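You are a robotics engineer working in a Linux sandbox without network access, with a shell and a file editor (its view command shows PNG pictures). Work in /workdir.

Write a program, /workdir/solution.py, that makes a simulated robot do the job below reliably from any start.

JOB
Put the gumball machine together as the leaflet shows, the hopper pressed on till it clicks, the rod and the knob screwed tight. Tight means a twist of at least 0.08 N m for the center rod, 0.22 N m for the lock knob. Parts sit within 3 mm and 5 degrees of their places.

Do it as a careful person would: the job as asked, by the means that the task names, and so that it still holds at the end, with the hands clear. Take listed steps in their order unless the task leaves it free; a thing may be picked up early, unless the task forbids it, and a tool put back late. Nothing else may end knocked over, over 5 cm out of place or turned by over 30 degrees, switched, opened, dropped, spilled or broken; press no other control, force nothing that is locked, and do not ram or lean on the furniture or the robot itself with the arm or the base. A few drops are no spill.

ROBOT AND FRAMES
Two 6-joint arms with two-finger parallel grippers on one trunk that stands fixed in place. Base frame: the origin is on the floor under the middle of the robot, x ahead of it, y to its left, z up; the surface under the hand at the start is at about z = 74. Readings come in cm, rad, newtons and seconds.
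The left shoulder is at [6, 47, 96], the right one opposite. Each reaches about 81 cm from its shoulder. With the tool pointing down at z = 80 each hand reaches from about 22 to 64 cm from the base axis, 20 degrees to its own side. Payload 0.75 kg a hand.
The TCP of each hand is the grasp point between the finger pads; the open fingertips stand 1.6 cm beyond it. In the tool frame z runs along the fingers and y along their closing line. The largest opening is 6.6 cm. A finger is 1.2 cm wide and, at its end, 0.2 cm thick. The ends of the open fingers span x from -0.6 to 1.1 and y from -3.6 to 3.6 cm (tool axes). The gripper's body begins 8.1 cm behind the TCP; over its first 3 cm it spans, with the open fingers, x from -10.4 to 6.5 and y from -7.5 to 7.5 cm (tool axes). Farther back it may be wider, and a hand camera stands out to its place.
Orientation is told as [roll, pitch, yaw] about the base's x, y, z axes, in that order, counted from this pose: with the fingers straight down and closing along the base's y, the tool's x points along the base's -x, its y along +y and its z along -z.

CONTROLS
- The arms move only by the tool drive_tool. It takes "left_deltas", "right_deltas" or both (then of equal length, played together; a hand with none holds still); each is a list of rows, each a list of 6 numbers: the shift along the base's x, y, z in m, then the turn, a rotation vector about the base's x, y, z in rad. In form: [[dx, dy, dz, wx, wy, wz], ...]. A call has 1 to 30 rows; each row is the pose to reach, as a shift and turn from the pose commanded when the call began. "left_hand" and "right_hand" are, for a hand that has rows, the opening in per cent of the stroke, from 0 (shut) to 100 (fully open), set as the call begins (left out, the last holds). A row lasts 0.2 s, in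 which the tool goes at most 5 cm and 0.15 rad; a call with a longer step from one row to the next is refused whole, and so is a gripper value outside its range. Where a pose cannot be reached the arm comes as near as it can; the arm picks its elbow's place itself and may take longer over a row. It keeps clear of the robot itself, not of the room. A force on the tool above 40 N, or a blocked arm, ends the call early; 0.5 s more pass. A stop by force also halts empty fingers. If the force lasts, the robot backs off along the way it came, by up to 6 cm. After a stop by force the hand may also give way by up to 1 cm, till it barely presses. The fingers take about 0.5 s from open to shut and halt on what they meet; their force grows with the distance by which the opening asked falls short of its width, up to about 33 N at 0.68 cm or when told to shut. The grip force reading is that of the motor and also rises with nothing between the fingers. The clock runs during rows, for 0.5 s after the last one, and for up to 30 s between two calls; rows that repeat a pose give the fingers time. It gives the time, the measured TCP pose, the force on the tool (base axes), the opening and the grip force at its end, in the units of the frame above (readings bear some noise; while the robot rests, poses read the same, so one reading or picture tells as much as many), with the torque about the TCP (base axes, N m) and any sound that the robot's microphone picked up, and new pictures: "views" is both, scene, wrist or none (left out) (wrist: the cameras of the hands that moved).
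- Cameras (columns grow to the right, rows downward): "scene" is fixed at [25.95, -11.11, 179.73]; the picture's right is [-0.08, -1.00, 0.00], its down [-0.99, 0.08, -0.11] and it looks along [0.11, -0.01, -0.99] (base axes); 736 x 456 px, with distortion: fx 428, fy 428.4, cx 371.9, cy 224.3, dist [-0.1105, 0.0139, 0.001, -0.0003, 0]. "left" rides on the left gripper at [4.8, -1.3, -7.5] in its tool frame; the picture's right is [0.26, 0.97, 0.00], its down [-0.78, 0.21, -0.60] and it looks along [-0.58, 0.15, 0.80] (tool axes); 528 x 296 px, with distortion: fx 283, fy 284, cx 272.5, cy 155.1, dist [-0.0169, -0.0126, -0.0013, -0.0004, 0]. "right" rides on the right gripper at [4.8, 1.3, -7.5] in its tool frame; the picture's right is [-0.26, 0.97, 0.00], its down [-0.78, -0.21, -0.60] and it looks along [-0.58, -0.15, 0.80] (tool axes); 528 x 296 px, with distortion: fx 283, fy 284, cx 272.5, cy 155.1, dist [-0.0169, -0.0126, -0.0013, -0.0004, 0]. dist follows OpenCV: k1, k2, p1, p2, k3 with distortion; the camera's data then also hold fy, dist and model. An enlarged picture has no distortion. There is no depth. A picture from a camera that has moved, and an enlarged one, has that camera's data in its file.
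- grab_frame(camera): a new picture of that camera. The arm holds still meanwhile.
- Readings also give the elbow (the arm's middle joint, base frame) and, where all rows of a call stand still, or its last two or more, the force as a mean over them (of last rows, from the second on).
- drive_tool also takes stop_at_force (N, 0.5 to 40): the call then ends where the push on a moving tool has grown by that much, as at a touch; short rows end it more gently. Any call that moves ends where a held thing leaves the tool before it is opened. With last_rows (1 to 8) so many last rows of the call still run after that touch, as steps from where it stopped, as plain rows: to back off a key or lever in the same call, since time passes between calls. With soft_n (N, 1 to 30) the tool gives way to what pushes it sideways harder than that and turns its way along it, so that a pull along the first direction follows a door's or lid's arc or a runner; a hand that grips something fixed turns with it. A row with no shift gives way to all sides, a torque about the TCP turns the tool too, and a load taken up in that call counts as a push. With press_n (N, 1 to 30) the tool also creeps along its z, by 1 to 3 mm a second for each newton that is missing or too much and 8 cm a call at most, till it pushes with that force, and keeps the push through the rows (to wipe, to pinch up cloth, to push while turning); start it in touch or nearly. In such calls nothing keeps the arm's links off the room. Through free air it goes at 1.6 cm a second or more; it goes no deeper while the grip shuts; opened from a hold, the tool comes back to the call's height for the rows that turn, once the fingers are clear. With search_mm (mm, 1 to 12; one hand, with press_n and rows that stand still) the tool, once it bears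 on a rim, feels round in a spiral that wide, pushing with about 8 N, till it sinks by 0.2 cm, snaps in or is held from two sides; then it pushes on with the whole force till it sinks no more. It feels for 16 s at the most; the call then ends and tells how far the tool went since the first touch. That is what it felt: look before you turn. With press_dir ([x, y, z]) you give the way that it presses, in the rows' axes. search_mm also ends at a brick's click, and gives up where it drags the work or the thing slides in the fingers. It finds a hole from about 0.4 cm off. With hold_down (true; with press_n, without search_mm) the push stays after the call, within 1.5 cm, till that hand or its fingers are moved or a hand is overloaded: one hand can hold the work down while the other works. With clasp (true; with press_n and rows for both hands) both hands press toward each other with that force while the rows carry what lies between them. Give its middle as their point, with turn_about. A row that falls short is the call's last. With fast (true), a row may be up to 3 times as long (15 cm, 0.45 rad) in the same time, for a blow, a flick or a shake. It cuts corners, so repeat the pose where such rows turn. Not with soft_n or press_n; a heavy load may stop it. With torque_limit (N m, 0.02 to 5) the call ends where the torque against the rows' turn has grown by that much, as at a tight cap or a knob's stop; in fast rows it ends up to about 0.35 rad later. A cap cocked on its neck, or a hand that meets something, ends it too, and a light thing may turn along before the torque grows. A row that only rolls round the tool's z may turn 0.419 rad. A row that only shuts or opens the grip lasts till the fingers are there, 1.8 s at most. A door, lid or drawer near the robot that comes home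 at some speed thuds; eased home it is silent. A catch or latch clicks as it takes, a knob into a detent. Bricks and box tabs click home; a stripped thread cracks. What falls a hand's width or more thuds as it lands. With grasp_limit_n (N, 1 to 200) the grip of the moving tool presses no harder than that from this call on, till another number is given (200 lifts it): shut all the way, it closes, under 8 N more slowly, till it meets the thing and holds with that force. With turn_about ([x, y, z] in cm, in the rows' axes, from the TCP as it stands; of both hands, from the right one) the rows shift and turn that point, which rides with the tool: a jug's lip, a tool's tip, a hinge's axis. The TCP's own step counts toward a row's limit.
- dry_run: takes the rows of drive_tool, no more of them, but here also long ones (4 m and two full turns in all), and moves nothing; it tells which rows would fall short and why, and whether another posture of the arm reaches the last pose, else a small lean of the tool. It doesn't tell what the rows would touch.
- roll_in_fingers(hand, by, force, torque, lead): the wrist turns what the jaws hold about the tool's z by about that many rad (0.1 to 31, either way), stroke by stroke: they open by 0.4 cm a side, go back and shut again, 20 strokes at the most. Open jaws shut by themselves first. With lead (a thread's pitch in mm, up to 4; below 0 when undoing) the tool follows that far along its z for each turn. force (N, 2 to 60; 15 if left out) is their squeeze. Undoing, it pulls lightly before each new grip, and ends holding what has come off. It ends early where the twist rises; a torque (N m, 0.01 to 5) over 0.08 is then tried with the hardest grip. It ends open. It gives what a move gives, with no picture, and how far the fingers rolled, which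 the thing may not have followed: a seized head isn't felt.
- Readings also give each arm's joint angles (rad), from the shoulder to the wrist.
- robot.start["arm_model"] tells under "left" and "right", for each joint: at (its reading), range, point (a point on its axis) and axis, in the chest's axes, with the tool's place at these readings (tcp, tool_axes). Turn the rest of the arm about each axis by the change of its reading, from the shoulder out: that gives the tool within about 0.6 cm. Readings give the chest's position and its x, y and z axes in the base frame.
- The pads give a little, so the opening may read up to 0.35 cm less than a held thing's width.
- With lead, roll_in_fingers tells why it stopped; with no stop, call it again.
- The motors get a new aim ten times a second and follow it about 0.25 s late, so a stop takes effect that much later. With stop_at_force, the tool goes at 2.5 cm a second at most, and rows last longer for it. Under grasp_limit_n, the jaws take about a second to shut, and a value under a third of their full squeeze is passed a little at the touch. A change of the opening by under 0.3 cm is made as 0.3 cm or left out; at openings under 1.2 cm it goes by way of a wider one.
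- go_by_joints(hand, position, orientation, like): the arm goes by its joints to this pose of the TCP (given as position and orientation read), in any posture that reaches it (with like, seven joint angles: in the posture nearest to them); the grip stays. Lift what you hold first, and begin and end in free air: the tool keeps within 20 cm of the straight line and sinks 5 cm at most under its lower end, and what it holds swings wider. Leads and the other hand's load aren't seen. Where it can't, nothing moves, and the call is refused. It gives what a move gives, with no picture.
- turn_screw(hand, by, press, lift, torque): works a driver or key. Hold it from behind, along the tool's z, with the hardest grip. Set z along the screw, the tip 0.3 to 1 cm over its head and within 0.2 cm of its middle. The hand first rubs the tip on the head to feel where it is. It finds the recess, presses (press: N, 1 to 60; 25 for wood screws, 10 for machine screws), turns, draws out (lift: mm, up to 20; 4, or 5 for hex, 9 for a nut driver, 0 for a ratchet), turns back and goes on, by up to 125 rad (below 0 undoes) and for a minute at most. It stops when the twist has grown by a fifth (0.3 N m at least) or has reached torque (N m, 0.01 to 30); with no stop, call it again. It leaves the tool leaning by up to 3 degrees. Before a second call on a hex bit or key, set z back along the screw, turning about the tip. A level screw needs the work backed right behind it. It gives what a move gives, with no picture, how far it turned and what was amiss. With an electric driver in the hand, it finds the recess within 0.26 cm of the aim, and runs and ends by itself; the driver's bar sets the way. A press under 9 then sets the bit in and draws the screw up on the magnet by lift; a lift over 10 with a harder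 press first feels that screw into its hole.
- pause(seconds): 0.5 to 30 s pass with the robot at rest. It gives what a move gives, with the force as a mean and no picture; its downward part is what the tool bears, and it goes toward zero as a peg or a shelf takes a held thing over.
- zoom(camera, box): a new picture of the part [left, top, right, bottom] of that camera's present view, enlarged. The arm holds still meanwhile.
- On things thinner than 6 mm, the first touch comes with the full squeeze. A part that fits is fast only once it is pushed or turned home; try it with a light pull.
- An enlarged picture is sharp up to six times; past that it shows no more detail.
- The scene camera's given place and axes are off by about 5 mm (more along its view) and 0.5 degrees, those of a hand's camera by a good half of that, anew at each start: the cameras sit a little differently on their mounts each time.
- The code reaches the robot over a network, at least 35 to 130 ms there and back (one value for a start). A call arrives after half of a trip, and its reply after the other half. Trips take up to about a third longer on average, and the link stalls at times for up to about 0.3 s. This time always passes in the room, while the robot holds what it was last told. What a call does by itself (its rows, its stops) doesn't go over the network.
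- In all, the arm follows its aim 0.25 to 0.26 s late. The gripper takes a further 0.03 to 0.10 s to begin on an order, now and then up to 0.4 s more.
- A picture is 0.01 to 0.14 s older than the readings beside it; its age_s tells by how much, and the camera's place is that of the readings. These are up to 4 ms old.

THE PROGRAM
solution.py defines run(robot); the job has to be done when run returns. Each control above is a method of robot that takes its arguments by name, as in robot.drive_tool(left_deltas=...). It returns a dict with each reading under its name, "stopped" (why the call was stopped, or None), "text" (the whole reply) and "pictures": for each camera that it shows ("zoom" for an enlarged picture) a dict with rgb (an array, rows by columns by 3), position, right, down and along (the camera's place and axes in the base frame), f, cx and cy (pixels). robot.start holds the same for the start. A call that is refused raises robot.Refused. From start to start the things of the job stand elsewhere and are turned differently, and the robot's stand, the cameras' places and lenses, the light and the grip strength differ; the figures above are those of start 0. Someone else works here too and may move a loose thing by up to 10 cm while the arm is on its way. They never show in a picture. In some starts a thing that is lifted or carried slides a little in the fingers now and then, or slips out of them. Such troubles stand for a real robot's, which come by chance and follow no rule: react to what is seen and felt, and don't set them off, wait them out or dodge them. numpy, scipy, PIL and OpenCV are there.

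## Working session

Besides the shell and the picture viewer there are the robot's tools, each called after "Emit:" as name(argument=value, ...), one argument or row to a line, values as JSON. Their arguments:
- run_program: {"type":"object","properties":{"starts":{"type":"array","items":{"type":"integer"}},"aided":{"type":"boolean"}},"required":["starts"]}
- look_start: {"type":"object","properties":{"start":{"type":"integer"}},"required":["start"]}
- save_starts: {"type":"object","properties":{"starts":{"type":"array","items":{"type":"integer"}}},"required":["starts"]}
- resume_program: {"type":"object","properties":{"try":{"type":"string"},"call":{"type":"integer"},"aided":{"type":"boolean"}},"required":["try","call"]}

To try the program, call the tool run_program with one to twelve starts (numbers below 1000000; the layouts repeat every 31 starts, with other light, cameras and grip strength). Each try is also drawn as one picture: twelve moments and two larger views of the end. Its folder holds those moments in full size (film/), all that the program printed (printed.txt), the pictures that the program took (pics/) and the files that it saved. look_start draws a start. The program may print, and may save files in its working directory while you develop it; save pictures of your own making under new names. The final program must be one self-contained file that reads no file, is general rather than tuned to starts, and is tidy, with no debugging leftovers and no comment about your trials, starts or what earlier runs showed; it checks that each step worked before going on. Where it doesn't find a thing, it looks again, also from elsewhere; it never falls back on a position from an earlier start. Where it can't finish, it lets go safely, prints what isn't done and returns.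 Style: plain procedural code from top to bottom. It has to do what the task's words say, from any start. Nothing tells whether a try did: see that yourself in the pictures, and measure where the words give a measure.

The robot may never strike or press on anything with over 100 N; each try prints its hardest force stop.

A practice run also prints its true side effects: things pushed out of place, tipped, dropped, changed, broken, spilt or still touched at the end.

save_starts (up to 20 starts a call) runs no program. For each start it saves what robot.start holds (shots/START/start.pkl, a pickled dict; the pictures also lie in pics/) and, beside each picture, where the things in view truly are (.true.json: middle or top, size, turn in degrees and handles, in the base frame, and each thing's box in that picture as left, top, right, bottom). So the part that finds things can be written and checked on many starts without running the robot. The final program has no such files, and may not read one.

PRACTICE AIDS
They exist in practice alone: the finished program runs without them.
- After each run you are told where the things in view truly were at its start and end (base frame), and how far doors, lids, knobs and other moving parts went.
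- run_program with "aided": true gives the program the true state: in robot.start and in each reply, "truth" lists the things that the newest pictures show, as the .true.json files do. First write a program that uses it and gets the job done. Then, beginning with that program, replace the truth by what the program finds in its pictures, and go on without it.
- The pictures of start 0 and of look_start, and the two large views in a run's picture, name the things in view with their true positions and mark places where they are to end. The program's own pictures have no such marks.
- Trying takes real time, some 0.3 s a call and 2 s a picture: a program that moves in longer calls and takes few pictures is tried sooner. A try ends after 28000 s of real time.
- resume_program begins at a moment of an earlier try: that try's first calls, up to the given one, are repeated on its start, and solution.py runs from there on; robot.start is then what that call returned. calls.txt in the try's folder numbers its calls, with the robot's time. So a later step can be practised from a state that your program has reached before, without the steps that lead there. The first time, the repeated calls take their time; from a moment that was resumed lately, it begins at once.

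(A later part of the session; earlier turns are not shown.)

```bash
cd /workdir; cat src/a_geometry.py src/b_parts.py src/f_planning.py
```

```text
"""Puts the gumball machine together.

Every part has a small 3-D model. The edges of these models are matched in the pictures, and one Kalman filter
keeps the places of the parts, the hands and the cameras. Lengths are in cm, angles in rad.
"""
import re
from contextlib import suppress

import cv2
import numpy as np
from scipy.spatial import ConvexHull
from scipy.spatial.transform import Rotation

HANDS = ("left", "right")
TABLE_Z = 74.0
UP = np.array([0.0, 0.0, 1.0])
PLAIN, RED, BLACK, STEEL, GOLD, WHITE, BLUE, GLASS, FINGER = range(9)


# ---------------------------------------------------------------- poses (4 x 4 matrices)

def turn(vector):
    return cv2.Rodrigues(np.array(vector, float))[0]


def turn_vector(rot):
    return Rotation.from_matrix(rot).as_rotvec()


def pose(place=(0, 0, 0), rot=None, yaw=0.0):
    out = np.eye(4)
    out[:3, :3] = turn([0, 0, yaw]) if rot is None else rot
    out[:3, 3] = place
    return out


def inverse(t):
    return pose(-t[:3, :3].T @ t[:3, 3], t[:3, :3].T)


def apply(t, points):
    return np.asarray(points, float) @ t[:3, :3].T + t[:3, 3]


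def twist(step, pivot=np.zeros(3)):
    """The motion that turns by step[3:] about the pivot and then shifts by step[:3]."""
    rot = turn(step[3:])
    return pose(pivot - rot @ pivot + step[:3], rot)


def difference(a, b):
    """The shift and the turn that lead from pose b to pose a."""
    return np.r_[a[:3, 3] - b[:3, 3], turn_vector(a[:3, :3] @ b[:3, :3].T)]


def yaw_of(t):
    return float(np.arctan2(t[1, 0] - t[0, 1], t[0, 0] + t[1, 1]))


def tilt_of(t):
    return float(np.arccos(np.clip(t[2, 2], -1, 1)))


def wrap(angle, period=2 * np.pi):
    return (angle + period / 2) % period - period / 2


def length(vector):
    return float(np.linalg.norm(vector))


def corners(half, low, high):
    return np.mgrid[-half:half:2j, -half:half:2j, low:high:2j].reshape(3, -1).T


def ramp(value, zero, one):
    return np.clip((value - zero) / (one - zero), 0, 1)


# ---------------------------------------------------------------- the arms

SHOULDER = {"left": np.array([6.0, 47.0, 96.0]), "right": np.array([6.0, -47.0, 96.0])}
LINKS = np.array([[0, 0, 0], [6, 0, 30], [0, 0, 30], [0, 0, 0], [0, 0, 0], [0, 0, 20.0]])
AXES = np.array([[0, 0, 1], [0, 1, 0], [0, 1, 0], [0, 0, 1], [0, 1, 0], [0, 0, 1.0]])
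DOWN = np.diag([-1.0, 1, -1])


def forward(hand, joints):
    """The tool's pose at these joint angles, and how it shifts and turns with each of them."""
    rot, place, axes, places = np.eye(3), SHOULDER[hand], [], []
    for angle, axis, link in zip(joints, AXES, LINKS):
        axes.append(rot @ axis)
        places.append(place)
        rot = rot @ turn(axis * angle)
        place = place + rot @ link
    return pose(place, rot), np.vstack([np.cross(axes, place - np.array(places)).T, np.array(axes).T])


def wrist_of(hand, tool):
    return tool[:3, 3] - LINKS[5, 2] * tool[:3, 2] - SHOULDER[hand]


def joints_for(hand, tool):
    wrist = wrist_of(hand, tool)
    upper, fore, span = length(LINKS[1]), length(LINKS[2]), length(wrist)
    crook = np.arctan2(LINKS[1, 0], LINKS[1, 2])
    bend = np.arccos(np.clip((span ** 2 - upper ** 2 - fore ** 2) / (2 * upper * fore), -1, 1))
    heading = np.arctan2(wrist[1], wrist[0])
    pitch = np.arctan2(length(wrist[:2]), wrist[2]) - np.arctan2(fore * np.sin(bend), upper + fore * np.cos(bend))
    m = (turn([0, 0, heading]) @ turn([0, pitch + bend, 0])).T @ tool[:3, :3]
    return np.array([heading, pitch - crook, bend + crook, np.arctan2(m[1, 2], m[0, 2]),
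                     np.arccos(np.clip(m[2, 2], -1, 1)), np.arctan2(m[2, 1], -m[2, 0])])


def read_pose(reply, hand):
    return pose(reply[hand + "_position"], Rotation.from_euler("xyz", reply[hand + "_orientation"]).as_matrix() @ DOWN)


# ---------------------------------------------------------------- meshes

def loft(loops, colour, closed=False):
    """A solid through counter-clockwise loops of equal length, listed bottom, outside, top."""
    loops = np.array(loops, float)
    count, n = loops.shape[:2]
    faces = [[k * n + i, k * n + (i + 1) % n, (k + 1) % count * n + (i + 1) % n, (k + 1) % count * n + i]
             for k in range(count - (not closed)) for i in range(n)]
    if not closed:
        faces += [list(range(n - 1, -1, -1)), list(range((count - 1) * n, count * n))]
    return {"points": loops.reshape(-1, 3), "faces": faces, "colours": [colour] * len(faces)}


def lathe(profile, colour, closed=False, sides=40):
    angles = np.arange(sides) * 2 * np.pi / sides
    return loft([[(r * np.cos(a), r * np.sin(a), z) for a in angles] for r, z in profile], colour, closed)


def prism(outline, low, high, colour):
    return loft([[(x, y, z) for x, y in outline] for z in (low, high)], colour)


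def rectangle(x0, x1, y0, y1, z):
    return [(x0, y0, z), (x1, y0, z), (x1, y1, z), (x0, y1, z)]


def block(x0, x1, y0, y1, low, high, colour):
    return loft([rectangle(x0, x1, y0, y1, z) for z in (low, high)], colour)


def oblong(x, y, z, cut):
    """A level rectangle of these half sizes with its corners cut."""
    return [(a, b, z) for a, b in [(x, cut - y), (x, y - cut), (x - cut, y), (cut - x, y),
                                   (-x, y - cut), (-x, cut - y), (cut - x, -y), (x - cut, -y)]]


def moved(piece, t):
    return dict(piece, points=apply(t, piece["points"]))


def mesh(*pieces):
    """Joins pieces and lists their face normals and their edges with the two faces at each."""
    points, faces, colours = np.zeros((0, 3)), [], []
    for piece in pieces:
        faces += [np.array(face) + len(points) for face in piece["faces"]]
        points = np.vstack([points, piece["points"]])
        colours += piece["colours"]
    normals = np.array([np.cross(points[f], points[np.roll(f, -1)]).sum(0) for f in faces])
    normals /= np.linalg.norm(normals, axis=1, keepdims=True) + 1e-12
    owner = {(a, b): k for k, f in enumerate(faces) for a, b in zip(f, np.roll(f, -1))}
    edges = np.array([(a, b, k, owner[b, a]) for (a, b), k in owner.items() if a < b])
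    middle = (points.min(0) + points.max(0)) / 2
    return {"points": points, "faces": faces, "normals": normals, "edges": edges, "colours": np.array(colours),
            "first": np.array([f[0] for f in faces]), "middle": middle,
            "radius": np.linalg.norm(points - middle, axis=1).max(),
            "sharp": (normals[edges[:, 2]] * normals[edges[:, 3]]).sum(1) < 0.8}


# ---------------------------------------------------------------- the parts (origin in the middle of the foot)

def base_mesh():
    out, inner, slot, floor, rail = 5.2, 4.62, 2.29, 4.19, 4.73
    walls = [(slot, -out), (out, -out), (out, out), (-out, out), (-out, -out), (-slot, -out), (-slot, -inner),
             (-inner, -inner), (-inner, inner), (inner, inner), (inner, -inner), (slot, -inner)]
    return mesh(loft([oblong(6.4, 6.4, 0.05, 0.15), oblong(6.4, 6.4, 0.92, 0.15), oblong(6.21, 6.21, 1.11, 0.1)], RED),
                block(-out, out, -out, out, 1.11, floor, RED), prism(walls, floor, 9.0, RED),
                block(-slot, slot, -out, -inner, floor, 4.48, RED),
                block(2.75, 2.98, -1.41, 3.0, floor, rail, RED), block(-2.98, -2.75, -1.41, 3.0, floor, rail, RED),
                block(-2.05, 2.05, -2.05, -1.82, floor, rail, RED), block(-2.05, 2.05, 3.29, 3.51, floor, rail, RED),
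                block(-1.5, 1.5, -5.75, -out, 1.4, 3.85, STEEL))


def cup_mesh():
    return mesh(loft([oblong(2.5, 2.39, 0, 0.18), oblong(2.5, 2.39, 3.76, 0.18), oblong(2.28, 2.17, 3.76, 0.05),
                      oblong(2.28, 2.17, 0.2, 0.05)], BLACK))


def mechanism_mesh():
    half = [(2.8, -0.74), (2.8, -0.39), (2.17, -0.39), (2.17, 0.39), (2.75, 0.39), (2.75, 1.53)]
    return mesh(prism(half + [(-x, y) for x, y in half[::-1]], 0, 4.5, STEEL),
                block(-1.67, 1.67, -2.04, -1.28, 1.47, 2.06, GOLD), block(-1.28, 1.28, -0.7, -0.48, 4.4, 4.51, BLACK))


def hopper_mesh():
    return mesh(block(-5.2, 5.2, -5.2, 5.2, 0.55, 1.08, RED),
                lathe([(3.64, 1.08), (3.9, 1.08), (3.9, 2.68), (3.64, 2.95)], RED, True),
                lathe([(0.48, 1.08), (0.48, 3.35)], RED, sides=16), lathe([(0.3, 3.35), (0.3, 4.9)], STEEL, sides=16))


def wheel_mesh():
    return mesh(lathe([(3.04, 0), (3.4, 0), (3.4, 0.87), (3.04, 0.87)], WHITE, True),
                lathe([(0.55, 0), (1.05, 0), (1.05, 2.48), (0.55, 2.48)], WHITE, True, 24),
                *[moved(block(1.0, 3.06, -0.2, 0.2, 0, 0.87, WHITE), pose(yaw=k * np.pi / 3)) for k in range(6)])


def plate_mesh():
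    angles = np.linspace(0, 0.97, 6)
    blade = [(3.4 * np.cos(a), 3.4 * np.sin(a)) for a in angles] + [(1.5 * np.cos(a), 1.5 * np.sin(a)) for a in angles[::-1]]
    return mesh(lathe([(1.22, 0), (1.7, 0), (1.7, 1.58), (1.22, 1.58)], BLUE, True, 32),
                *[moved(prism(blade, 0, 0.34, BLUE), pose(yaw=k * 2 * np.pi / 3)) for k in range(3)])


def rod_mesh():
    return mesh(lathe([(0.8, 0), (0.8, 7.0)], STEEL, sides=6), lathe([(0.285, 7.0), (0.285, 11.0)], STEEL, sides=16))


def stand_mesh():
    return mesh(loft([oblong(2.6, 2.6, 0, 0.08), oblong(2.6, 2.6, 2.5, 0.08), oblong(1.04, 1.04, 2.5, 0.01),
                      oblong(1.04, 1.04, 0.4, 0.01)], BLACK))


def globe_mesh():
    ball = [(5.95 * np.cos(a), 4.8 + 5.29 * np.sin(a)) for a in np.linspace(-0.74, 0.83, 12)]
    foot, neck = [(4.03, 1.1), (4.03, 0), (4.33, 0), (4.33, 1.1)], [(3.94, 8.75), (3.94, 9.6), (3.6, 9.6), (3.6, 8.75)]
    return mesh(lathe(foot + ball + neck, GLASS, sides=48))


def ring_mesh():
    return mesh(lathe([(4.0, 0), (4.4, 0), (4.4, 1.2), (3.35, 1.2), (3.35, 0.78), (4.0, 0.78)], BLACK, True, 48))


def lid_mesh():
    return mesh(lathe([(0.4, 0), (4.85, 0), (4.85, 0.64), (4.38, 1.16), (1.6, 1.85), (1.6, 3.1), (0.4, 3.1)],
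                      RED, True, 48))


def knob_mesh():
    return mesh(lathe([(1.38, 0), (1.38, 1.5), (1.19, 1.81), (0.65, 2.1)], GOLD, sides=24))


def finger_mesh(opening, whole):
    """Both fingers in the tool's frame: their wedges alone, or whole."""
    sections = [(-3.3, -2.24, 1.46, 0.5, 2.33), (1.5, -0.5, 0.5, 0.0, 0.16)]
    if whole:
        sections = [(-6.2, -3.3, 2.7, 0.8, 2.9), (-5.2, -3.0, 2.8, 0.7, 2.9), (-4.0, -2.55, 2.2, 0.58, 2.6)] + sections
    spans = lambda side, near, far: sorted((side * (opening / 2 + near), side * (opening / 2 + far)))
    return mesh(*[loft([rectangle(TIP_X + x0, TIP_X + x1, *spans(side, near, far), z) for z, x0, x1, near, far in sections], FINGER)
                  for side in (1, -1)])


TIP_X = 0.35
HOPPER_PLUG = mesh(block(-4.5, 4.5, -2.5, 2.5, 0, 0.55, RED))
MESHES = {"base": base_mesh(), "cup": cup_mesh(), "mechanism": mechanism_mesh(), "hopper": hopper_mesh(),
          "wheel": wheel_mesh(), "plate": plate_mesh(), "rod": rod_mesh(), "globe": globe_mesh(), "ring": ring_mesh(),
          "lid": lid_mesh(), "knob": knob_mesh(), "stand": stand_mesh()}


# ---------------------------------------------------------------- making room and bringing things within reach

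WORK_REACH = 51.5
MARGIN = 0.6
HAND_OVER = np.array([30.0, 0.0, TABLE_Z])
SPOTS = GRID[::5, ::5].reshape(-1, 3)
NO_LANE = np.zeros((0, 3))


def footprint(name, place, extra=0.0):
    """Points all over the ground that a part covers at this place."""
    place, (x, y, radius, _) = (place, PLINTH) if name == "base" else body_of(name, place)
    angles = (np.arange(24) + 0.5) * np.pi / 12
    ways = np.column_stack([np.cos(angles), np.sin(angles), np.zeros(24)])
    rim = np.clip(ways * 1.6, -1, 1) * [x, y, 0] + ways * (radius + extra)
    return apply(place, np.vstack([rim, 0.65 * rim[::2], 0.3 * rim[::4]]))


def inside_area(world, points):
    cells = np.clip(np.round((points - GRID[0, 0])[..., :2] / CELL).astype(int), 0, np.array(GRID.shape[:2]) - 1)
    return world["area"][cells[..., 0], cells[..., 1]]


def from_shoulder(points, hand="right"):
    return np.linalg.norm(points[..., :2] - SHOULDER[hand][:2], axis=-1)


def room_for(name, hand, grip, place):
    """The points that an arm takes up when it grips a part at this place."""
    return arm_points(hand, place @ grip, hand_points(open_width(name, grip)))


def hindrance(world, things, points, margin=0.0):
    """What it costs to have these points clear: for the things that must be moved first, and for coming near others."""
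    gaps = np.array([clearance(world, [], points)] + [gap_to(thing, points) for thing in things]) - margin
    tolls = np.array([np.inf] + [thing[2] for thing in things])
    return tolls[gaps < 0.6].sum() + 0.5 * (3 - gaps[gaps >= 0.6].min(initial=3))


def grip_cost(world, things, name, hand, grip, place, margin=0.0):
    tool = place @ grip
    if not in_reach(hand, tool, SPAN - margin) or apply(tool, HAND_POINTS)[:, 2].min() < TABLE_Z + 1.6:
        return np.inf
    return (hindrance(world, things, room_for(name, hand, grip, place), margin) + 3 * tilt_of(grip @ pose(rot=DOWN))
            + 0.2 * abs(joints_for(hand, tool)[5]) + 0.15 * max(length(wrist_of(hand, tool)) - 56, 0))


def grip_choices(world, things, name, place, margin=0.0):
    """The ways to take a part at this place, best first, as (cost, hand, tool pose in the part's frame)."""
    choices = [(grip_cost(world, things, name, hand, grip, place, margin), hand, grip)
               for grip in (low_grips(name, place) if tipped(place) else grips(name)) for hand in HANDS]
    return sorted([choice for choice in choices if choice[0] < np.inf], key=lambda choice: choice[0])


def around(world, name, fixed=()):
    """What the hand has to keep clear of when it goes for a part."""
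    return obstacles(world, machine(world) if name in machine(world) else [name], fixed)


def grown_machine(world, name):
    """The room that the machine takes up by the time a part is due, at the site that is meant for it."""
    site = pose(world["shift"]) @ placed(world, "base")
    bodies = [BODIES["base"]] + [(5.2, 5.2, 0, 13.5)] * (name not in LOWER_PARTS) + [(0, 0, 6.0, ROD_TOP)] * (name in UPPER_PARTS)
    return [(site, body, np.inf) for body in bodies]


def plan_fitting(world, name, choices):
    """The cost of the best of these grips with which the right hand can fit a part, that grip, and the part's seat."""
    _, spot, count, _ = SEATS[name]
    site, best = grown_machine(world, name)[0][0], (np.inf, None, None)
    top = ROD_TOP + 1 if name in UPPER_PARTS else spot[2] + 5
    for cost, hand, grip in choices:
        upright, across = grip[2, 2] < -0.999, name not in LENGTHS or grip_width(name, grip) in (LENGTHS["cup"], GRIPS["mechanism"][1])
        if hand == "right" and across and stands_up(grip) and (upright or name not in ("cup", "mechanism", "globe")) and cost < best[0]:
            for yaw in np.arange(count) * 2 * np.pi / count:
                tool = raised(site @ pose(spot, yaw=yaw) @ grip, top - spot[2])
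                total = (cost + 0.4 * abs(wrap(yaw_of(tool @ pose(rot=DOWN)) - 0.4)) + 0.1 * max(length(wrist_of(hand, tool)) - 57, 0))
                if total < best[0] and in_reach(hand, tool, SPAN + 1.5):
                    best = (total, grip, pose(spot, yaw=yaw))
    return best


def effort(world, name, place, passes):
    """Roughly what it will cost to fit a part from this place, given the cost of having each hand pass it on."""
    choices = grip_choices(world, obstacles(world, machine(world) + [name]) + grown_machine(world, name), name, place, MARGIN)
    return min([plan_fitting(world, name, choices)[0]] + [cost + passes[hand] for cost, hand, grip in choices if stands_up(grip)])


def plan_place(world, name, choices, lane, fixed):
    """The cost, hand, grip and place for setting a part down off the lane, where it is handy for fitting."""
    things, size = obstacles(world, [name], fixed) + grown_machine(world, "cup"), BODIES[name][1] + BODIES[name][2]
    low = lane[lane[:, 2] < TABLE_Z + BODIES[name][3] + 1]
    spots = SPOTS[inside_area(world, SPOTS) > min(size, 4.5) - 0.7]
    spots = spots[np.linalg.norm(spots[:, None, :2] - low[:, :2], axis=2).min(1, initial=99) > 1.2 * size + 1.2]
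    later = 3 * ramp(from_shoulder(spots), 55, 62) + 6 * ramp(from_shoulder(spots), 66, 74) * (not len(lane)) + 1.5 * ramp(np.linalg.norm(spots - things[-1][0][:3, 3], axis=1), 19, 11)
    if name not in LOWER_PARTS:
        later += ramp(np.linalg.norm(spots - HAND_OVER, axis=1), 14, 6)
    guesses = later + sum(np.where(sideways_gap(thing, spots) < size + 1.2, thing[2], 0) for thing in things)
    plans, kinds, now = [], [], placed(world, name)
    for cost, hand, grip in choices:
        kinds.append((hand, round(grip[2, 0], 2), grip_width(name, grip)))
        rest = pose() if stands_up(grip) else pose(-now[:3, 3] * [1, 1, 0] - TABLE_Z * UP) @ now
        for swing in (0, 0.5, -0.5, 1.2, -1.2)[:(kinds.count(kinds[-1]) == 1) * (5 if tipped(now) else 3)]:
            ahead = pose(yaw=swing - yaw_of(rest @ grip @ pose(rot=DOWN))) @ rest
            able = [in_reach(hand, pose([SHOULDER[hand][0] + far, SHOULDER[hand][1], TABLE_Z]) @ ahead @ grip) for far in range(130)]
            reach = np.array(able)[from_shoulder(spots, hand).astype(int)]
            for k in [k for k in np.argsort(guesses) if reach[k] and guesses[k] < np.inf][:120:3]:
                place = pose(spots[k], yaw=heading(hand, spots[k])) @ ahead
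                there = grip_cost(world, things, name, hand, grip, place) + hindrance(world, things, footprint(name, place, 0.6))
                plans.append((cost + there + later[k], hand, grip, place))
    best, judged = (np.inf, None, None, None), []
    passes = {"left": 6, "right": 4} if len(lane) or fixed else {"left": 40, "right": 30 if "right" in [kind[0] for kind in kinds] else 4}
    for plan in sorted(plans, key=lambda plan: plan[0]):
        if plan[0] < best[0] and len(judged) < 25 and all(length((plan[3] - other)[:3, 3]) > 2 for other in judged):
            judged.append(plan[3])
            best = min(best, (plan[0] + effort(world, name, plan[3], passes), *plan[1:]), key=lambda plan: plan[0])
    return best


def make_room(world, points, lane, fixed):
    """Moves one loose part out of the room that these points take up. Tells whether any was in the way."""
    for name in loose(world):
        if name not in fixed and gap_to(body_of(name, placed(world, name)), points) < 0.6:
            relay(world, name, np.vstack([points, lane]), fixed)
            return True
    return False


def relay(world, name, lane=NO_LANE, fixed=()):
    """Moves a part to a handier place off the lane, after those that are in the way of that, or notes that it is stuck."""
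    for _ in range(6):
        choices = grip_choices(world, around(world, name, fixed), name, placed(world, name))
        cost, hand, grip, place = plan_place(world, name, choices, lane, fixed)
        if cost == np.inf:
            break
        print("   relay", name, round(cost, 1), hand, place[:2, 3], round(np.degrees(tilt_of(grip @ pose(rot=DOWN)))))  # DBG
        room = [room_for(name, hand, grip, end) for end in (placed(world, name), place)] + [footprint(name, place, 0.6)]
        if not make_room(world, np.vstack(room), lane, (*fixed, name)):
            pick(world, name, hand, grip)
            put_down(world, hand, raised(place, placed(world, "table")[2, 3] - TABLE_Z))
            review(world)
            world["stuck"].clear()
            return
    print("   stuck", name)  # DBG
    world["stuck"].add(name)


def fetch(world, name):
    """Gets a part into the right hand, with a grip that suits its seat."""
    for _ in range(6):
        choices = grip_choices(world, around(world, name), name, placed(world, name))
        cost, grip, world["seats"][name] = plan_fitting(world, name, choices)
        if grip is None or cost > choices[0][0] + 7 and name not in world["stuck"]:
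            relay(world, name)
        elif not make_room(world, room_for(name, "right", grip, placed(world, name)), NO_LANE, (name,)):
            print("   fetch", name, round(cost, 1), round(np.degrees(tilt_of(grip @ pose(rot=DOWN)))))  # DBG
            pick(world, name, "right", grip)
            return
    world["stuck"].clear()
    raise astray(world, name, "can't be brought within reach")


def plan_site(world):
    """The shift of the base after which the right hand can work upright over it and all parts can be reached."""
    base = placed(world, "base")
    sites = SPOTS[from_shoulder(SPOTS) < WORK_REACH - 0.7]
    shifts = sites[inside_area(world, sites[:, None] + 0.8 * footprint("base", base * ([1, 1, 1, 0]))).min(1) > 0] - base[:3, 3]
    if from_shoulder(base[:3, 3]) < WORK_REACH:
        shifts = np.vstack([np.zeros(3), shifts[np.linalg.norm(shifts, axis=1) > 2]])
    sites, lengths = base[:3, 3] + shifts, np.linalg.norm(shifts, axis=1)
    costs = (2 * (lengths > 0) + 0.1 * lengths + 0.2 * np.abs(from_shoulder(sites) - 48)
             + 8 * ramp(np.linalg.norm(sites - HAND_OVER, axis=1), 17, 8))
    for name in loose(world) + ["stand"]:
        place = placed(world, name)
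        way = footprint(name, place) - np.linspace(0.1, 1, 10)[:, None, None, None] * shifts[:, None]
        gaps = gap_to((base, PLINTH), way).min(0)
        toll = 100 if name in ("stand", "rod", *world["stuck"]) else TOLLS[name]
        costs += np.where((gaps < 1.2) & (lengths > 0), toll, 0) + 0.5 * ramp(gaps, 4, 1)
        if name != "stand":
            choices = [choice for margin in (MARGIN, 0) for choice in
                       grip_choices(world, obstacles(world, ["base", name]), name, place, margin)][:40]
            body = (5.2, 5.2, 0, 9.0 if name in LOWER_PARTS else 13.5)
            now = grip_choices(world, around(world, name), name, place)
            least = np.full(len(shifts), now[0][0] + 8 if now and name != "rod" else 50.0)
            for cost, hand, grip in choices:
                gaps = gap_to((base, body), room_for(name, hand, grip, place) - shifts[:, None])
                tight = 5 * (not in_reach(hand, place @ grip, SPAN - MARGIN)) + 5 * ramp(gaps, 2, 1)
                least = np.where(gaps > 1, np.minimum(least, cost + tight + 4 * (hand == "left")), least)
            costs += least
    return shifts[costs.argmin()]


def plan_slide(world, shift):
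    """The hand and the grip that can slide the base farthest along this shift, and the places on the way."""
    base, things, best = placed(world, "base"), around(world, "base"), (np.inf,)
    for _, hand, grip in grip_choices(world, things, "base", base):
        way = [pose(share * shift) @ base for share in np.linspace(0, 1, 11)]
        costs = np.maximum.accumulate([grip_cost(world, things, "base", hand, grip, place) for place in way])
        for tenths in range(1, 11):
            best = min(best, (costs[tenths] - 0.7 * tenths, hand, grip, way[:tenths + 1]), key=lambda plan: plan[0])
    if best[0] == np.inf:
        raise Trouble("no hand can slide the base")
    return best[1:]


def slide_base(world, hand, grip, shift):
    grasp(world, "base", hand, grip)
    start = placed(world, hand)
    goal = pose(shift) @ start
    glide(world, hand, [goal], pace=1.0, free=False)
    glide(world, hand, [pose(difference(goal, placed(world, hand))[:3] * [1, 1, 0]) @ goal], pace=0.7, free=False)
    glide(world, hand, [placed(world, hand)], free=False)
    set_fingers(world, hand, open_width("base", grip))
    world["local"]["base"] = pose(difference(placed(world, hand), start)[:3] * [1, 1, 0]) @ world["local"]["base"]
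    glide(world, hand, [raised(placed(world, hand), 6)], pace=1.5)
    find(world, ["base"])


def bring_base(world):
    """Slides the base, which is too heavy to lift, to the site for the work."""
    for _ in range(12):
        world["shift"] = shift = plan_site(world)
        if not shift.any():
            return
        lane = np.vstack([footprint("base", pose(share * shift) @ placed(world, "base"), 0.6) for share in np.linspace(0.1, 1, 10)])
        if not (make_room(world, lane, NO_LANE, ("rod",)) or keep_in_reach(world, (5.2, 5.2, 0, 9.0), lane)):
            hand, grip, way = plan_slide(world, shift)
            if not make_room(world, np.vstack([room_for("base", hand, grip, place) for place in way]), lane, ()):
                print("   slide", hand, shift, len(way), round(np.degrees(tilt_of(grip @ pose(rot=DOWN)))))  # DBG
                slide_base(world, hand, grip, (way[-1] - way[0])[:3, 3])
    raise Trouble("the base can't be brought within reach")


def keep_in_reach(world, body, lane=NO_LANE):
    """Moves one part that the machine would put out of reach if it had this size. Tells whether there was any."""
    for name in loose(world):
        things = obstacles(world, machine(world) + [name]) + [(grown_machine(world, name)[0][0], body, np.inf)]
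        if (name not in LOWER_PARTS or body[3] <= 9) and name not in ("rod", *world["stuck"]):
            if not grip_choices(world, things, name, placed(world, name), MARGIN):
                relay(world, name, lane)
                return True
    return False


def prepare(world, name):
    """Sees to it that the machine, grown by this part, will leave the later ones within reach."""
    if name == "cup":
        bring_base(world)
    for _ in range(6 * (name in ("hopper", "rod"))):
        if not keep_in_reach(world, (5.2, 5.2, 0, 13.5) if name == "hopper" else (0, 0, 6.0, ROD_TOP)):
            break
```

```bash
cd /workdir; cat runs/062_start34/dbg.txt | cut -c1-200 | head -60; cat src/d_finding.py; ls runs/062_start34/pics | head -30
```

```text
   tried base [44.75  6.   74.  ] [0.14 0.13 0.12 0.1  0.12 0.14 0.11 0.11 0.13 0.11 0.14 0.14]
   tried base [ 46.5  -12.75  74.  ] [0.31 0.58 0.22 0.27 0.52 0.2  0.3  0.53 0.24 0.29 0.49 0.21]
   obs0 #7 scene base n778 m0.59 s4 [ 0.8  0.9 -1.8  0.6  0.1 -0. ]
   tried lid [ 74.75 -18.25  74.  ] [0.16]
   tried lid [47.25  8.25 74.  ] [0.26]
   tried hopper [46.5   7.25 74.  ] [0.65 0.38 0.64]
   obs1 #10 scene hopper n405 m0.63 s1 [-0.1 -0.4  1.  -0.1  0.1 -0.1]
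   tried ring [ 66.25 -54.25  74.  ] [0.18]
   tried ring [34.5  -9.25 74.  ] [0.09]
   tried ring [ 61.25 -39.75  74.  ] [0.13]
   tried ring [ 41.25 -57.25  74.  ] [0.1]
   tried plate [60.5 14.  74. ] [0.51 0.71 0.4  0.34]
   obs2 #15 scene plate n337 m0.71 s0 [-2.2 -3.5  4.4  0.   0.  -0. ]
   tried knob [ 63.25 -16.75  74.  ] [0.74]
   obs3 #16 scene knob n103 m0.75 s0 [ 1.5  1.4 -3.  -0.   0.   0. ]
   tried globe [ 74.25 -56.5   74.  ] [0.29]
   tried globe [ 32.5  -52.75  74.  ] [0.2]
   tried cup [32.5  -9.75 74.  ] [0.22 0.6  0.59 0.22 0.44 0.45]
   tried cup [ 56.   -60.25  74.  ] [0.23 0.19 0.16 0.2  0.19 0.18]
   tried cup [ 57.25 -28.    74.  ] [0.18 0.17 0.2  0.22 0.15 0.16]
   obs4 #21 scene cup n390 m0.60 s1 [ 0.9  2.7 -7.  -0.  -0.1  0. ]
   tried rod [ 56.5  -60.25  74.4 ] [0.31 0.29]
   tried stand [ 55.37 -58.56  74.  ] [0.22 0.15 0.1 ]
   tried rod [ 57.5  -27.75  74.4 ] [0.66 0.67]
   tried stand [ 58.36 -28.26  74.  ] [0.35 0.23 0.21]
   obs5 #23 scene stand n416 m0.33 s3 [  9.8   8.1 -19.5   0.   -0.   -0. ]
   tried wheel [ 76.5 -59.   74. ] [0.17 0.18]
   tried wheel [ 76.75 -24.    74.  ] [0.22 0.23]
   tried wheel [77.    4.25 74.  ] [0.21 0.22]
   tried wheel [76.75 16.75 74.  ] [0.21 0.17]
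   tried wheel [77. -7. 74.] [0.21 0.21]
   tried mechanism [69.  39.5 74. ] [0.25 0.26 0.33 0.34 0.28 0.28 0.32 0.29 0.31 0.27 0.28 0.26]
   tried mechanism [18.   39.75 74.  ] [0.1  0.15 0.14 0.21 0.18 0.17 0.13 0.16 0.18 0.17 0.17 0.16]
   tried mechanism [ 77.75 -60.    74.  ] [0.13 0.13 0.15 0.15 0.19 0.13 0.13 0.13 0.11 0.11 0.13 0.11]
   tried mechanism [77.5   7.25 74.  ] [0.21 0.21 0.23 0.27 0.23 0.26 0.25 0.26 0.2  0.21 0.19 0.19]
   tried mechanism [78.  -4.5 74. ] [0.24 0.23 0.26 0.26 0.22 0.28 0.3  0.3  0.25 0.2  0.19 0.23]
   tried lid [ 39.75 -43.5   74.  ] [0.67]
   obs6 #36 right lid n342 m0.70 s7 [  1.3  -1.6 -12.5   1.1   0.6  -0.5]
   tried ring [ 33.25 -27.25  74.  ] [0.68]
   obs7 #37 right ring n319 m0.69 s1 [ 0.1 -0.  -2.   0.1  0.3 -0.1]
   tried globe [ 54.5 -37.5  74. ] [0.24]
   tried globe [ 68. -12.  74.] [0.27]
   tried globe [ 74.5 -24.5  74. ] [0.33]
   tried globe [ 66.   -24.25  74.  ] [0.29]
   tried globe [ 74.25 -43.    74.  ] [0.28]
   tried wheel [ 68.  -25.5  74. ] [0.23 0.22]
   tried wheel [ 76.5  -26.25  74.  ] [0.16 0.16]
   tried wheel [ 60.75 -37.5   74.  ] [0.18 0.21]
   tried wheel [ 55.25 -36.75  74.  ] [0.16 0.16]
   tried wheel [ 60.25 -17.    74.  ] [0.14 0.14]
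   tried mechanism [ 54.25 -26.    74.  ] [0.17 0.15 0.19 0.28 0.21 0.14 0.14 0.13 0.12 0.24 0.19 0.15]
   tried mechanism [ 59.25 -16.5   74.  ] [0.14 0.16 0.12 0.14 0.2  0.18 0.18 0.28 0.09 0.11 0.19 0.13]
   tried mechanism [ 42.5 -56.5  74. ] [0.19 0.16 0.12 0.11 0.09 0.15 0.14 0.18 0.08 0.09 0.08 0.14]
   tried mechanism [ 65.25 -25.75  74.  ] [0.13 0.24 0.35 0.32 0.21 0.2  0.19 0.21 0.22 0.22 0.17 0.12]
   tried mechanism [ 46.5  -42.25  74.  ] [0.19 0.17 0.09 0.22 0.19 0.14 0.09 0.09 0.07 0.11 0.17 0.09]
   tried globe [ 74.25 -13.75  74.  ] [0.34]
   tried globe [33.5   8.75 74.  ] [0.23]
   tried wheel [30.   38.75 74.  ] [0.18 0.19]
   tried wheel [ 36.  -17.5  74. ] [0.17 0.18]
   tried wheel [76.   38.75 74.  ] [0.06 0.07]
# ---------------------------------------------------------------- finding the parts on the table

CELL = 0.25
GRID = np.mgrid[16:80:CELL, -62:42:CELL, TABLE_Z:TABLE_Z + 1][..., 0].transpose(1, 2, 0)
# For each part as seen from above: its material, the height and the two radii at which that shows, and after
# how many degrees of turn it looks the same.
SIGNS = {"base": (RED, 4, 0, 7.2, 360), "lid": (RED, 1, 0, 4.8, 0), "hopper": (RED, 1.1, 0, 6.0, 90), "ring": (BLACK, 1, 3.3, 4.4, 0),
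         "plate": (BLUE, 0.5, 1.2, 3.2, 120), "knob": (GOLD, 1.2, 0, 1.3, 0), "globe": (GLASS, 5, 3.8, 5.8, 0),
         "cup": (BLACK, 2.5, 0, 2.7, 180), "stand": (BLACK, 1.8, 1.2, 2.8, 90), "wheel": (WHITE, 0.9, 0, 3.4, 60),
         "mechanism": (STEEL, 2.5, 0, 2.3, 360), "rod": (STEEL, 1, 0, 3.0, 60)}
# For each part that a fall may tip over: the point to hold it by then, and the turns with which it can come to rest.
TIPPINGS = {"cup": [(0, 0, 2.2), (np.pi / 2, 0, 0), (0, np.pi / 2, 0)], "rod": [(0, 0, 3.8), (np.pi / 2, 0, 0)],
            "mechanism": [(0, 0.96, 2.9), (0.8, 0, 0), (-np.pi / 2, 0, 0)], "knob": [(0, 0, 0.8), (0, np.pi / 2, 0)]}
ROD_IN_STAND = pose([0, 0, 0.4])
LOOKOUTS = [("right", 28, -25, 0.2), ("left", 28, 15, -0.2), ("right", 45, -42, 1.2), ("left", 45, 30, -1.2)]


def from_above(view, layer, height):
    uv = pixels(view, GRID + UP * height).astype(np.float32)
    return cv2.remap(layer, uv[..., 0], uv[..., 1], cv2.INTER_LINEAR)


def bare_table(view):
    """How much each pixel looks like the table's top."""
    shade = np.log(view["image"] + 8)
    middle = from_above(view, shade, 0)[(np.abs(GRID[..., 0] - 45) < 17) & (np.abs(GRID[..., 1] + 10) < 27)]
    table = np.median(middle[middle[:, 0] > 0], axis=0)
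    for allowed in (1.6, 1.0):
        off = shade - table
        bright = off.mean(2)
        bare = (ramp(np.linalg.norm(off - bright[..., None], axis=2) / allowed, 0.07, 0.035)
                * ramp(bright / allowed, -0.35, -0.2) * ramp(bright / allowed, 0.18, 0.1)).astype(np.float32)
        weight = cv2.GaussianBlur(bare, (0, 0), 25)[..., None]
        table = (cv2.GaussianBlur(shade * bare[..., None], (0, 0), 25) + 0.05 * table) / (weight + 0.05)
    return bare


def ring_mean(layer, inner, outer):
    reach = int(outer / CELL) + 1
    radii = np.hypot(*np.mgrid[-reach:reach + 1, -reach:reach + 1]) * CELL
    kernel = ((radii >= inner) & (radii <= outer)).astype(np.float32)
    return cv2.filter2D(layer, -1, kernel / kernel.sum(), borderType=cv2.BORDER_CONSTANT)


def likely_spots(view, bare, name, taken, last_place):
    """Places where the table shows a patch of a part's size and colour, with their scores, the likeliest first."""
    material, height, inner, outer, _ = SIGNS[name]
    looks = view["looks"][material] if material in (RED, BLUE, GOLD) else 1 - view["looks"][[RED, BLUE]].max(0)
    if material in (BLACK, WHITE, GLASS):
        dark = ramp(view["image"].mean(2) / np.average(view["image"].mean(2), weights=bare + 1e-6), 0.75, 0.55)
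        looks = looks * (dark if material == BLACK else 1 - 0.7 * dark)
    patch, around = from_above(view, (looks * (1 - bare)).astype(np.float32), height), from_above(view, bare, height)
    score = (ring_mean(patch, inner, outer) - ring_mean(patch, outer + 0.6, outer + 1.8)) * (0.3 + ring_mean(around, outer + 1, outer + 3))
    for thing in taken:
        score[sideways_gap(thing, GRID) < 0.4 * outer] = 0
    if last_place is not None:
        score *= 1 - 0.6 * ramp(np.linalg.norm((GRID - last_place[:3, 3])[..., :2], axis=2), 12, 25)
    spots = []
    while score.max() > 0.12 and len(spots) < 5:
        spots.append((score.max(), GRID.reshape(-1, 3)[score.argmax()]))
        score[np.linalg.norm(GRID - spots[-1][1], axis=2) < outer + 2] = 0
    return spots


def resting(name, tipping):
    """The pose of a part that lies tipped over on the table, with the point to hold it by over the origin."""
    rot = turn(tipping)
    return pose(-(rot @ TIPPINGS[name][0]) * [1, 1, 0] - UP * (MESHES[name]["points"] @ rot[2]).min(), rot)


def try_spot(view, name, spot, others, riders, any_way_up):
    """The merit of the best fit of a part near a spot, and its pose there on the table. The riders go along with it."""
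    fits, rests = [(0.0, pose())], [(pose(), SIGNS[name][4])]
    if any_way_up and name in TIPPINGS:
        rests += [(resting(name, tipping), 360) for tipping in TIPPINGS[name][1:]]
    for rest, period in rests:
        doubt = np.diag(np.square([0.7, 0.7, 0.2, 0.005, 0.005, 0.15 if period else 0.001]))
        for yaw in np.radians(range(0, max(period, 1), 30)):
            place = pose(spot, yaw=yaw) @ rest
            fit = fit_pose(view, MESHES[name], place, doubt, others + [(shape, place @ local) for shape, local in riders])
            if fit:
                level = twist(fit["step"], apply(place, MESHES[name]["middle"])) @ pose(spot, yaw=yaw)
                fits.append((fit["merit"] - 0.1 * tipped(rest), pose(level[:3, 3] * [1, 1, 0], yaw=yaw_of(level)) @ rest))
    print("   tried", name, spot, np.round([fit[0] for fit in fits[1:]], 2))  # DBG
    return max(fits, key=lambda fit: fit[0])


def try_stand(view, spot, others):
    """The stand shows little of itself, so it is told by the rod that stands in it."""
    merit, place = try_spot(view, "rod", apply(ROD_IN_STAND, spot), others, [(MESHES["stand"], inverse(ROD_IN_STAND))], False)
    return merit, try_spot(view, "stand", place[:3, 3] + UP * TABLE_Z, others, [(MESHES["rod"], ROD_IN_STAND)], False)[1]


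def search(world, camera, names):
    """Searches all that a camera sees for these parts. Gives the names of those that it didn't find."""
    view, missing = overview(world, camera), list(names)
    bare = bare_table(view)
    for name in names:
        best, size, known = (0.0,), SIGNS[name][3] + 2, name in world["local"]
        aboard = machine(world)[1:] * (name == "base")
        riders = [(MESHES[other], inverse(placed(world, name)) @ placed(world, other)) for other in aboard]
        for score, spot in likely_spots(view, bare, name, obstacles(world, missing + aboard), placed(world, name) if known else None):
            if 0.75 * score > best[0] and spot[0] < world["back"]:
                close = snap(world, camera, spot + corners(size + 3 * (name == "rod"), 0, BODIES["rod" if name == "stand" else name][3]))
                others = in_the_way(world, close, missing + aboard, MESHES[name], pose(spot))
                merit, place = try_stand(close, spot, others) if name == "stand" else try_spot(close, name, spot, others, riders, known)
                if merit > SURE_MERIT[name] and score * merit > best[0]:
                    best = (score * merit, place, close)
        if best[0]:
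            set_frame(world, name, "table", best[1], [0.1, 0.1, 0, 0, 0, 0.03])
            fit = measure(world, best[2], name)
            if fit:
                loosen(world, name, [10, 10, 0, 0, 0, 0.1])
                learn(world, fit["rates"], fit["told"], fit["pull"])
                missing.remove(name)
    return missing


def overview(world, camera):
    return snap(world, camera, None if camera in HANDS else np.mgrid[21:75:2j, -56:36:2j, TABLE_Z:TABLE_Z + 1].reshape(3, -1).T)


def rod_in_stand(world):
    """Looks from near by whether the rod stands or leans in its stand."""
    last_place = world["local"]["rod"]
    stand_rod(world, yaw_of(last_place), [0.25, 0.25, 0.03, 0.08, 0.08, 0.15])
    travel(world, "right", view_pose(world, "right", "rod", 0.4), width=FULL_OPENING)
    there = look_at(world, "right", "rod", 3.0) and look_at(world, "right", "rod", least=SURE_MERIT["rod"])
    park(world, "right")
    if not there:
        world["local"]["rod"] = last_place
    return there


def stand_rod(world, yaw, spread):
    set_frame(world, "rod", "stand", ROD_IN_STAND @ pose(yaw=yaw - yaw_of(world["local"]["stand"])), spread)
    hang(world, "rod", "table")


def find(world, names):
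    """Looks for parts from above and then, as long as any is missing, with the hands' cameras from several sides."""
    for hand in HANDS:
        park(world, hand)
    if "rod" in names and rod_in_stand(world):
        names = [name for name in names if name != "rod"]
    missing = search(world, "scene", names)
    for hand, x, y, yaw in LOOKOUTS:
        if missing:
            glide(world, hand, [pose([x, y, 108], turn([0, 0, yaw]) @ DOWN)], width=FULL_OPENING)
            missing = search(world, hand, missing)
            park(world, hand)
    if missing and search(world, "scene", missing):
        raise Trouble("not found: " + ", ".join(missing))


def survey(world):
    """Finds all parts, and ties what the camera above sees to what the right hand sees."""
    find(world, [name for name in SIGNS if name != "rod"])
    stand_rod(world, wrap(yaw_of(world["local"]["stand"]), np.pi / 2), [0.1, 0.1, 0, 0.01, 0.01, 0.05])
    view = overview(world, "scene")
    bare = bare_table(view)
    mark_out(world, from_above(view, bare, 0) > 0.5)
    for hand in HANDS:
        calibrate(world, hand)
    travel(world, "right", view_pose(world, "right", "base", 0.4))
    look_at(world, "right", "base", 3.0)
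    look_at(world, "right", "base")
    mark_out(world, from_above(dict(view, pose=placed(world, "scene")), bare, 0) > 0.5)


def mark_out(world, bare):
    """Takes for the place to work in what lies between the parts, and the bare table within the box round them."""
    points = np.vstack([footprint(name, placed(world, name)) for name in BODIES])
    sides = ConvexHull(points[:, :2]).equations
    between = (GRID[..., :2] @ sides[:, :2].T + sides[:, 2]).max(-1) < 0
    boxed = ((GRID > points.min(0)) & (GRID < points.max(0)))[..., :2].all(-1)
    world["area"] = CELL * cv2.distanceTransform((between | boxed & bare).astype(np.uint8), cv2.DIST_L2, 5)
    world["back"] = max(points[:, 0].max() + 1.5, placed(world, "stand")[0, 3] + 10)


def review(world):
    """Checks from above that the loose parts still are where they were, and finds those that aren't."""
    for hand in HANDS:
        park(world, hand)
    view = overview(world, "scene")
    for name in ["base"] + loose(world):
        if name not in ("rod", *world["astray"]):
            loosen(world, name, [0.05, 0.05, 0, 0, 0, 0.005])
            if not (convincing(measure(world, view, name), SURE_MERIT[name])
                    or convincing(measure(world, snap(world, "scene", outline(world, name, 2)), name), SURE_MERIT[name])):
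                world["astray"].add(name)
    lost = [name for name in SIGNS if name in world["astray"]]
    if lost:
        print("   lost", lost)  # DBG
        search(world, "scene", [name for name in lost if world["parent"][name] != "table"])
        find(world, [name for name in lost if world["parent"][name] == "table"])
        world["astray"].clear()
        world["back"] = max([world["back"]] + [outline(world, name)[:, 0].max() + 1.5 for name in lost])


000_left.json
000_left.png
000_right.json
000_right.png
000_scene.json
000_scene.png
006_zoom.json
006_zoom.png
007_zoom.json
007_zoom.png
008_zoom.json
008_zoom.png
009_zoom.json
009_zoom.png
010_zoom.json
010_zoom.png
012_zoom.json
012_zoom.png
013_zoom.json
013_zoom.png
014_zoom.json
014_zoom.png
015_zoom.json
015_zoom.png
016_zoom.json
016_zoom.png
017_zoom.json
017_zoom.png
018_zoom.json
018_zoom.png
```

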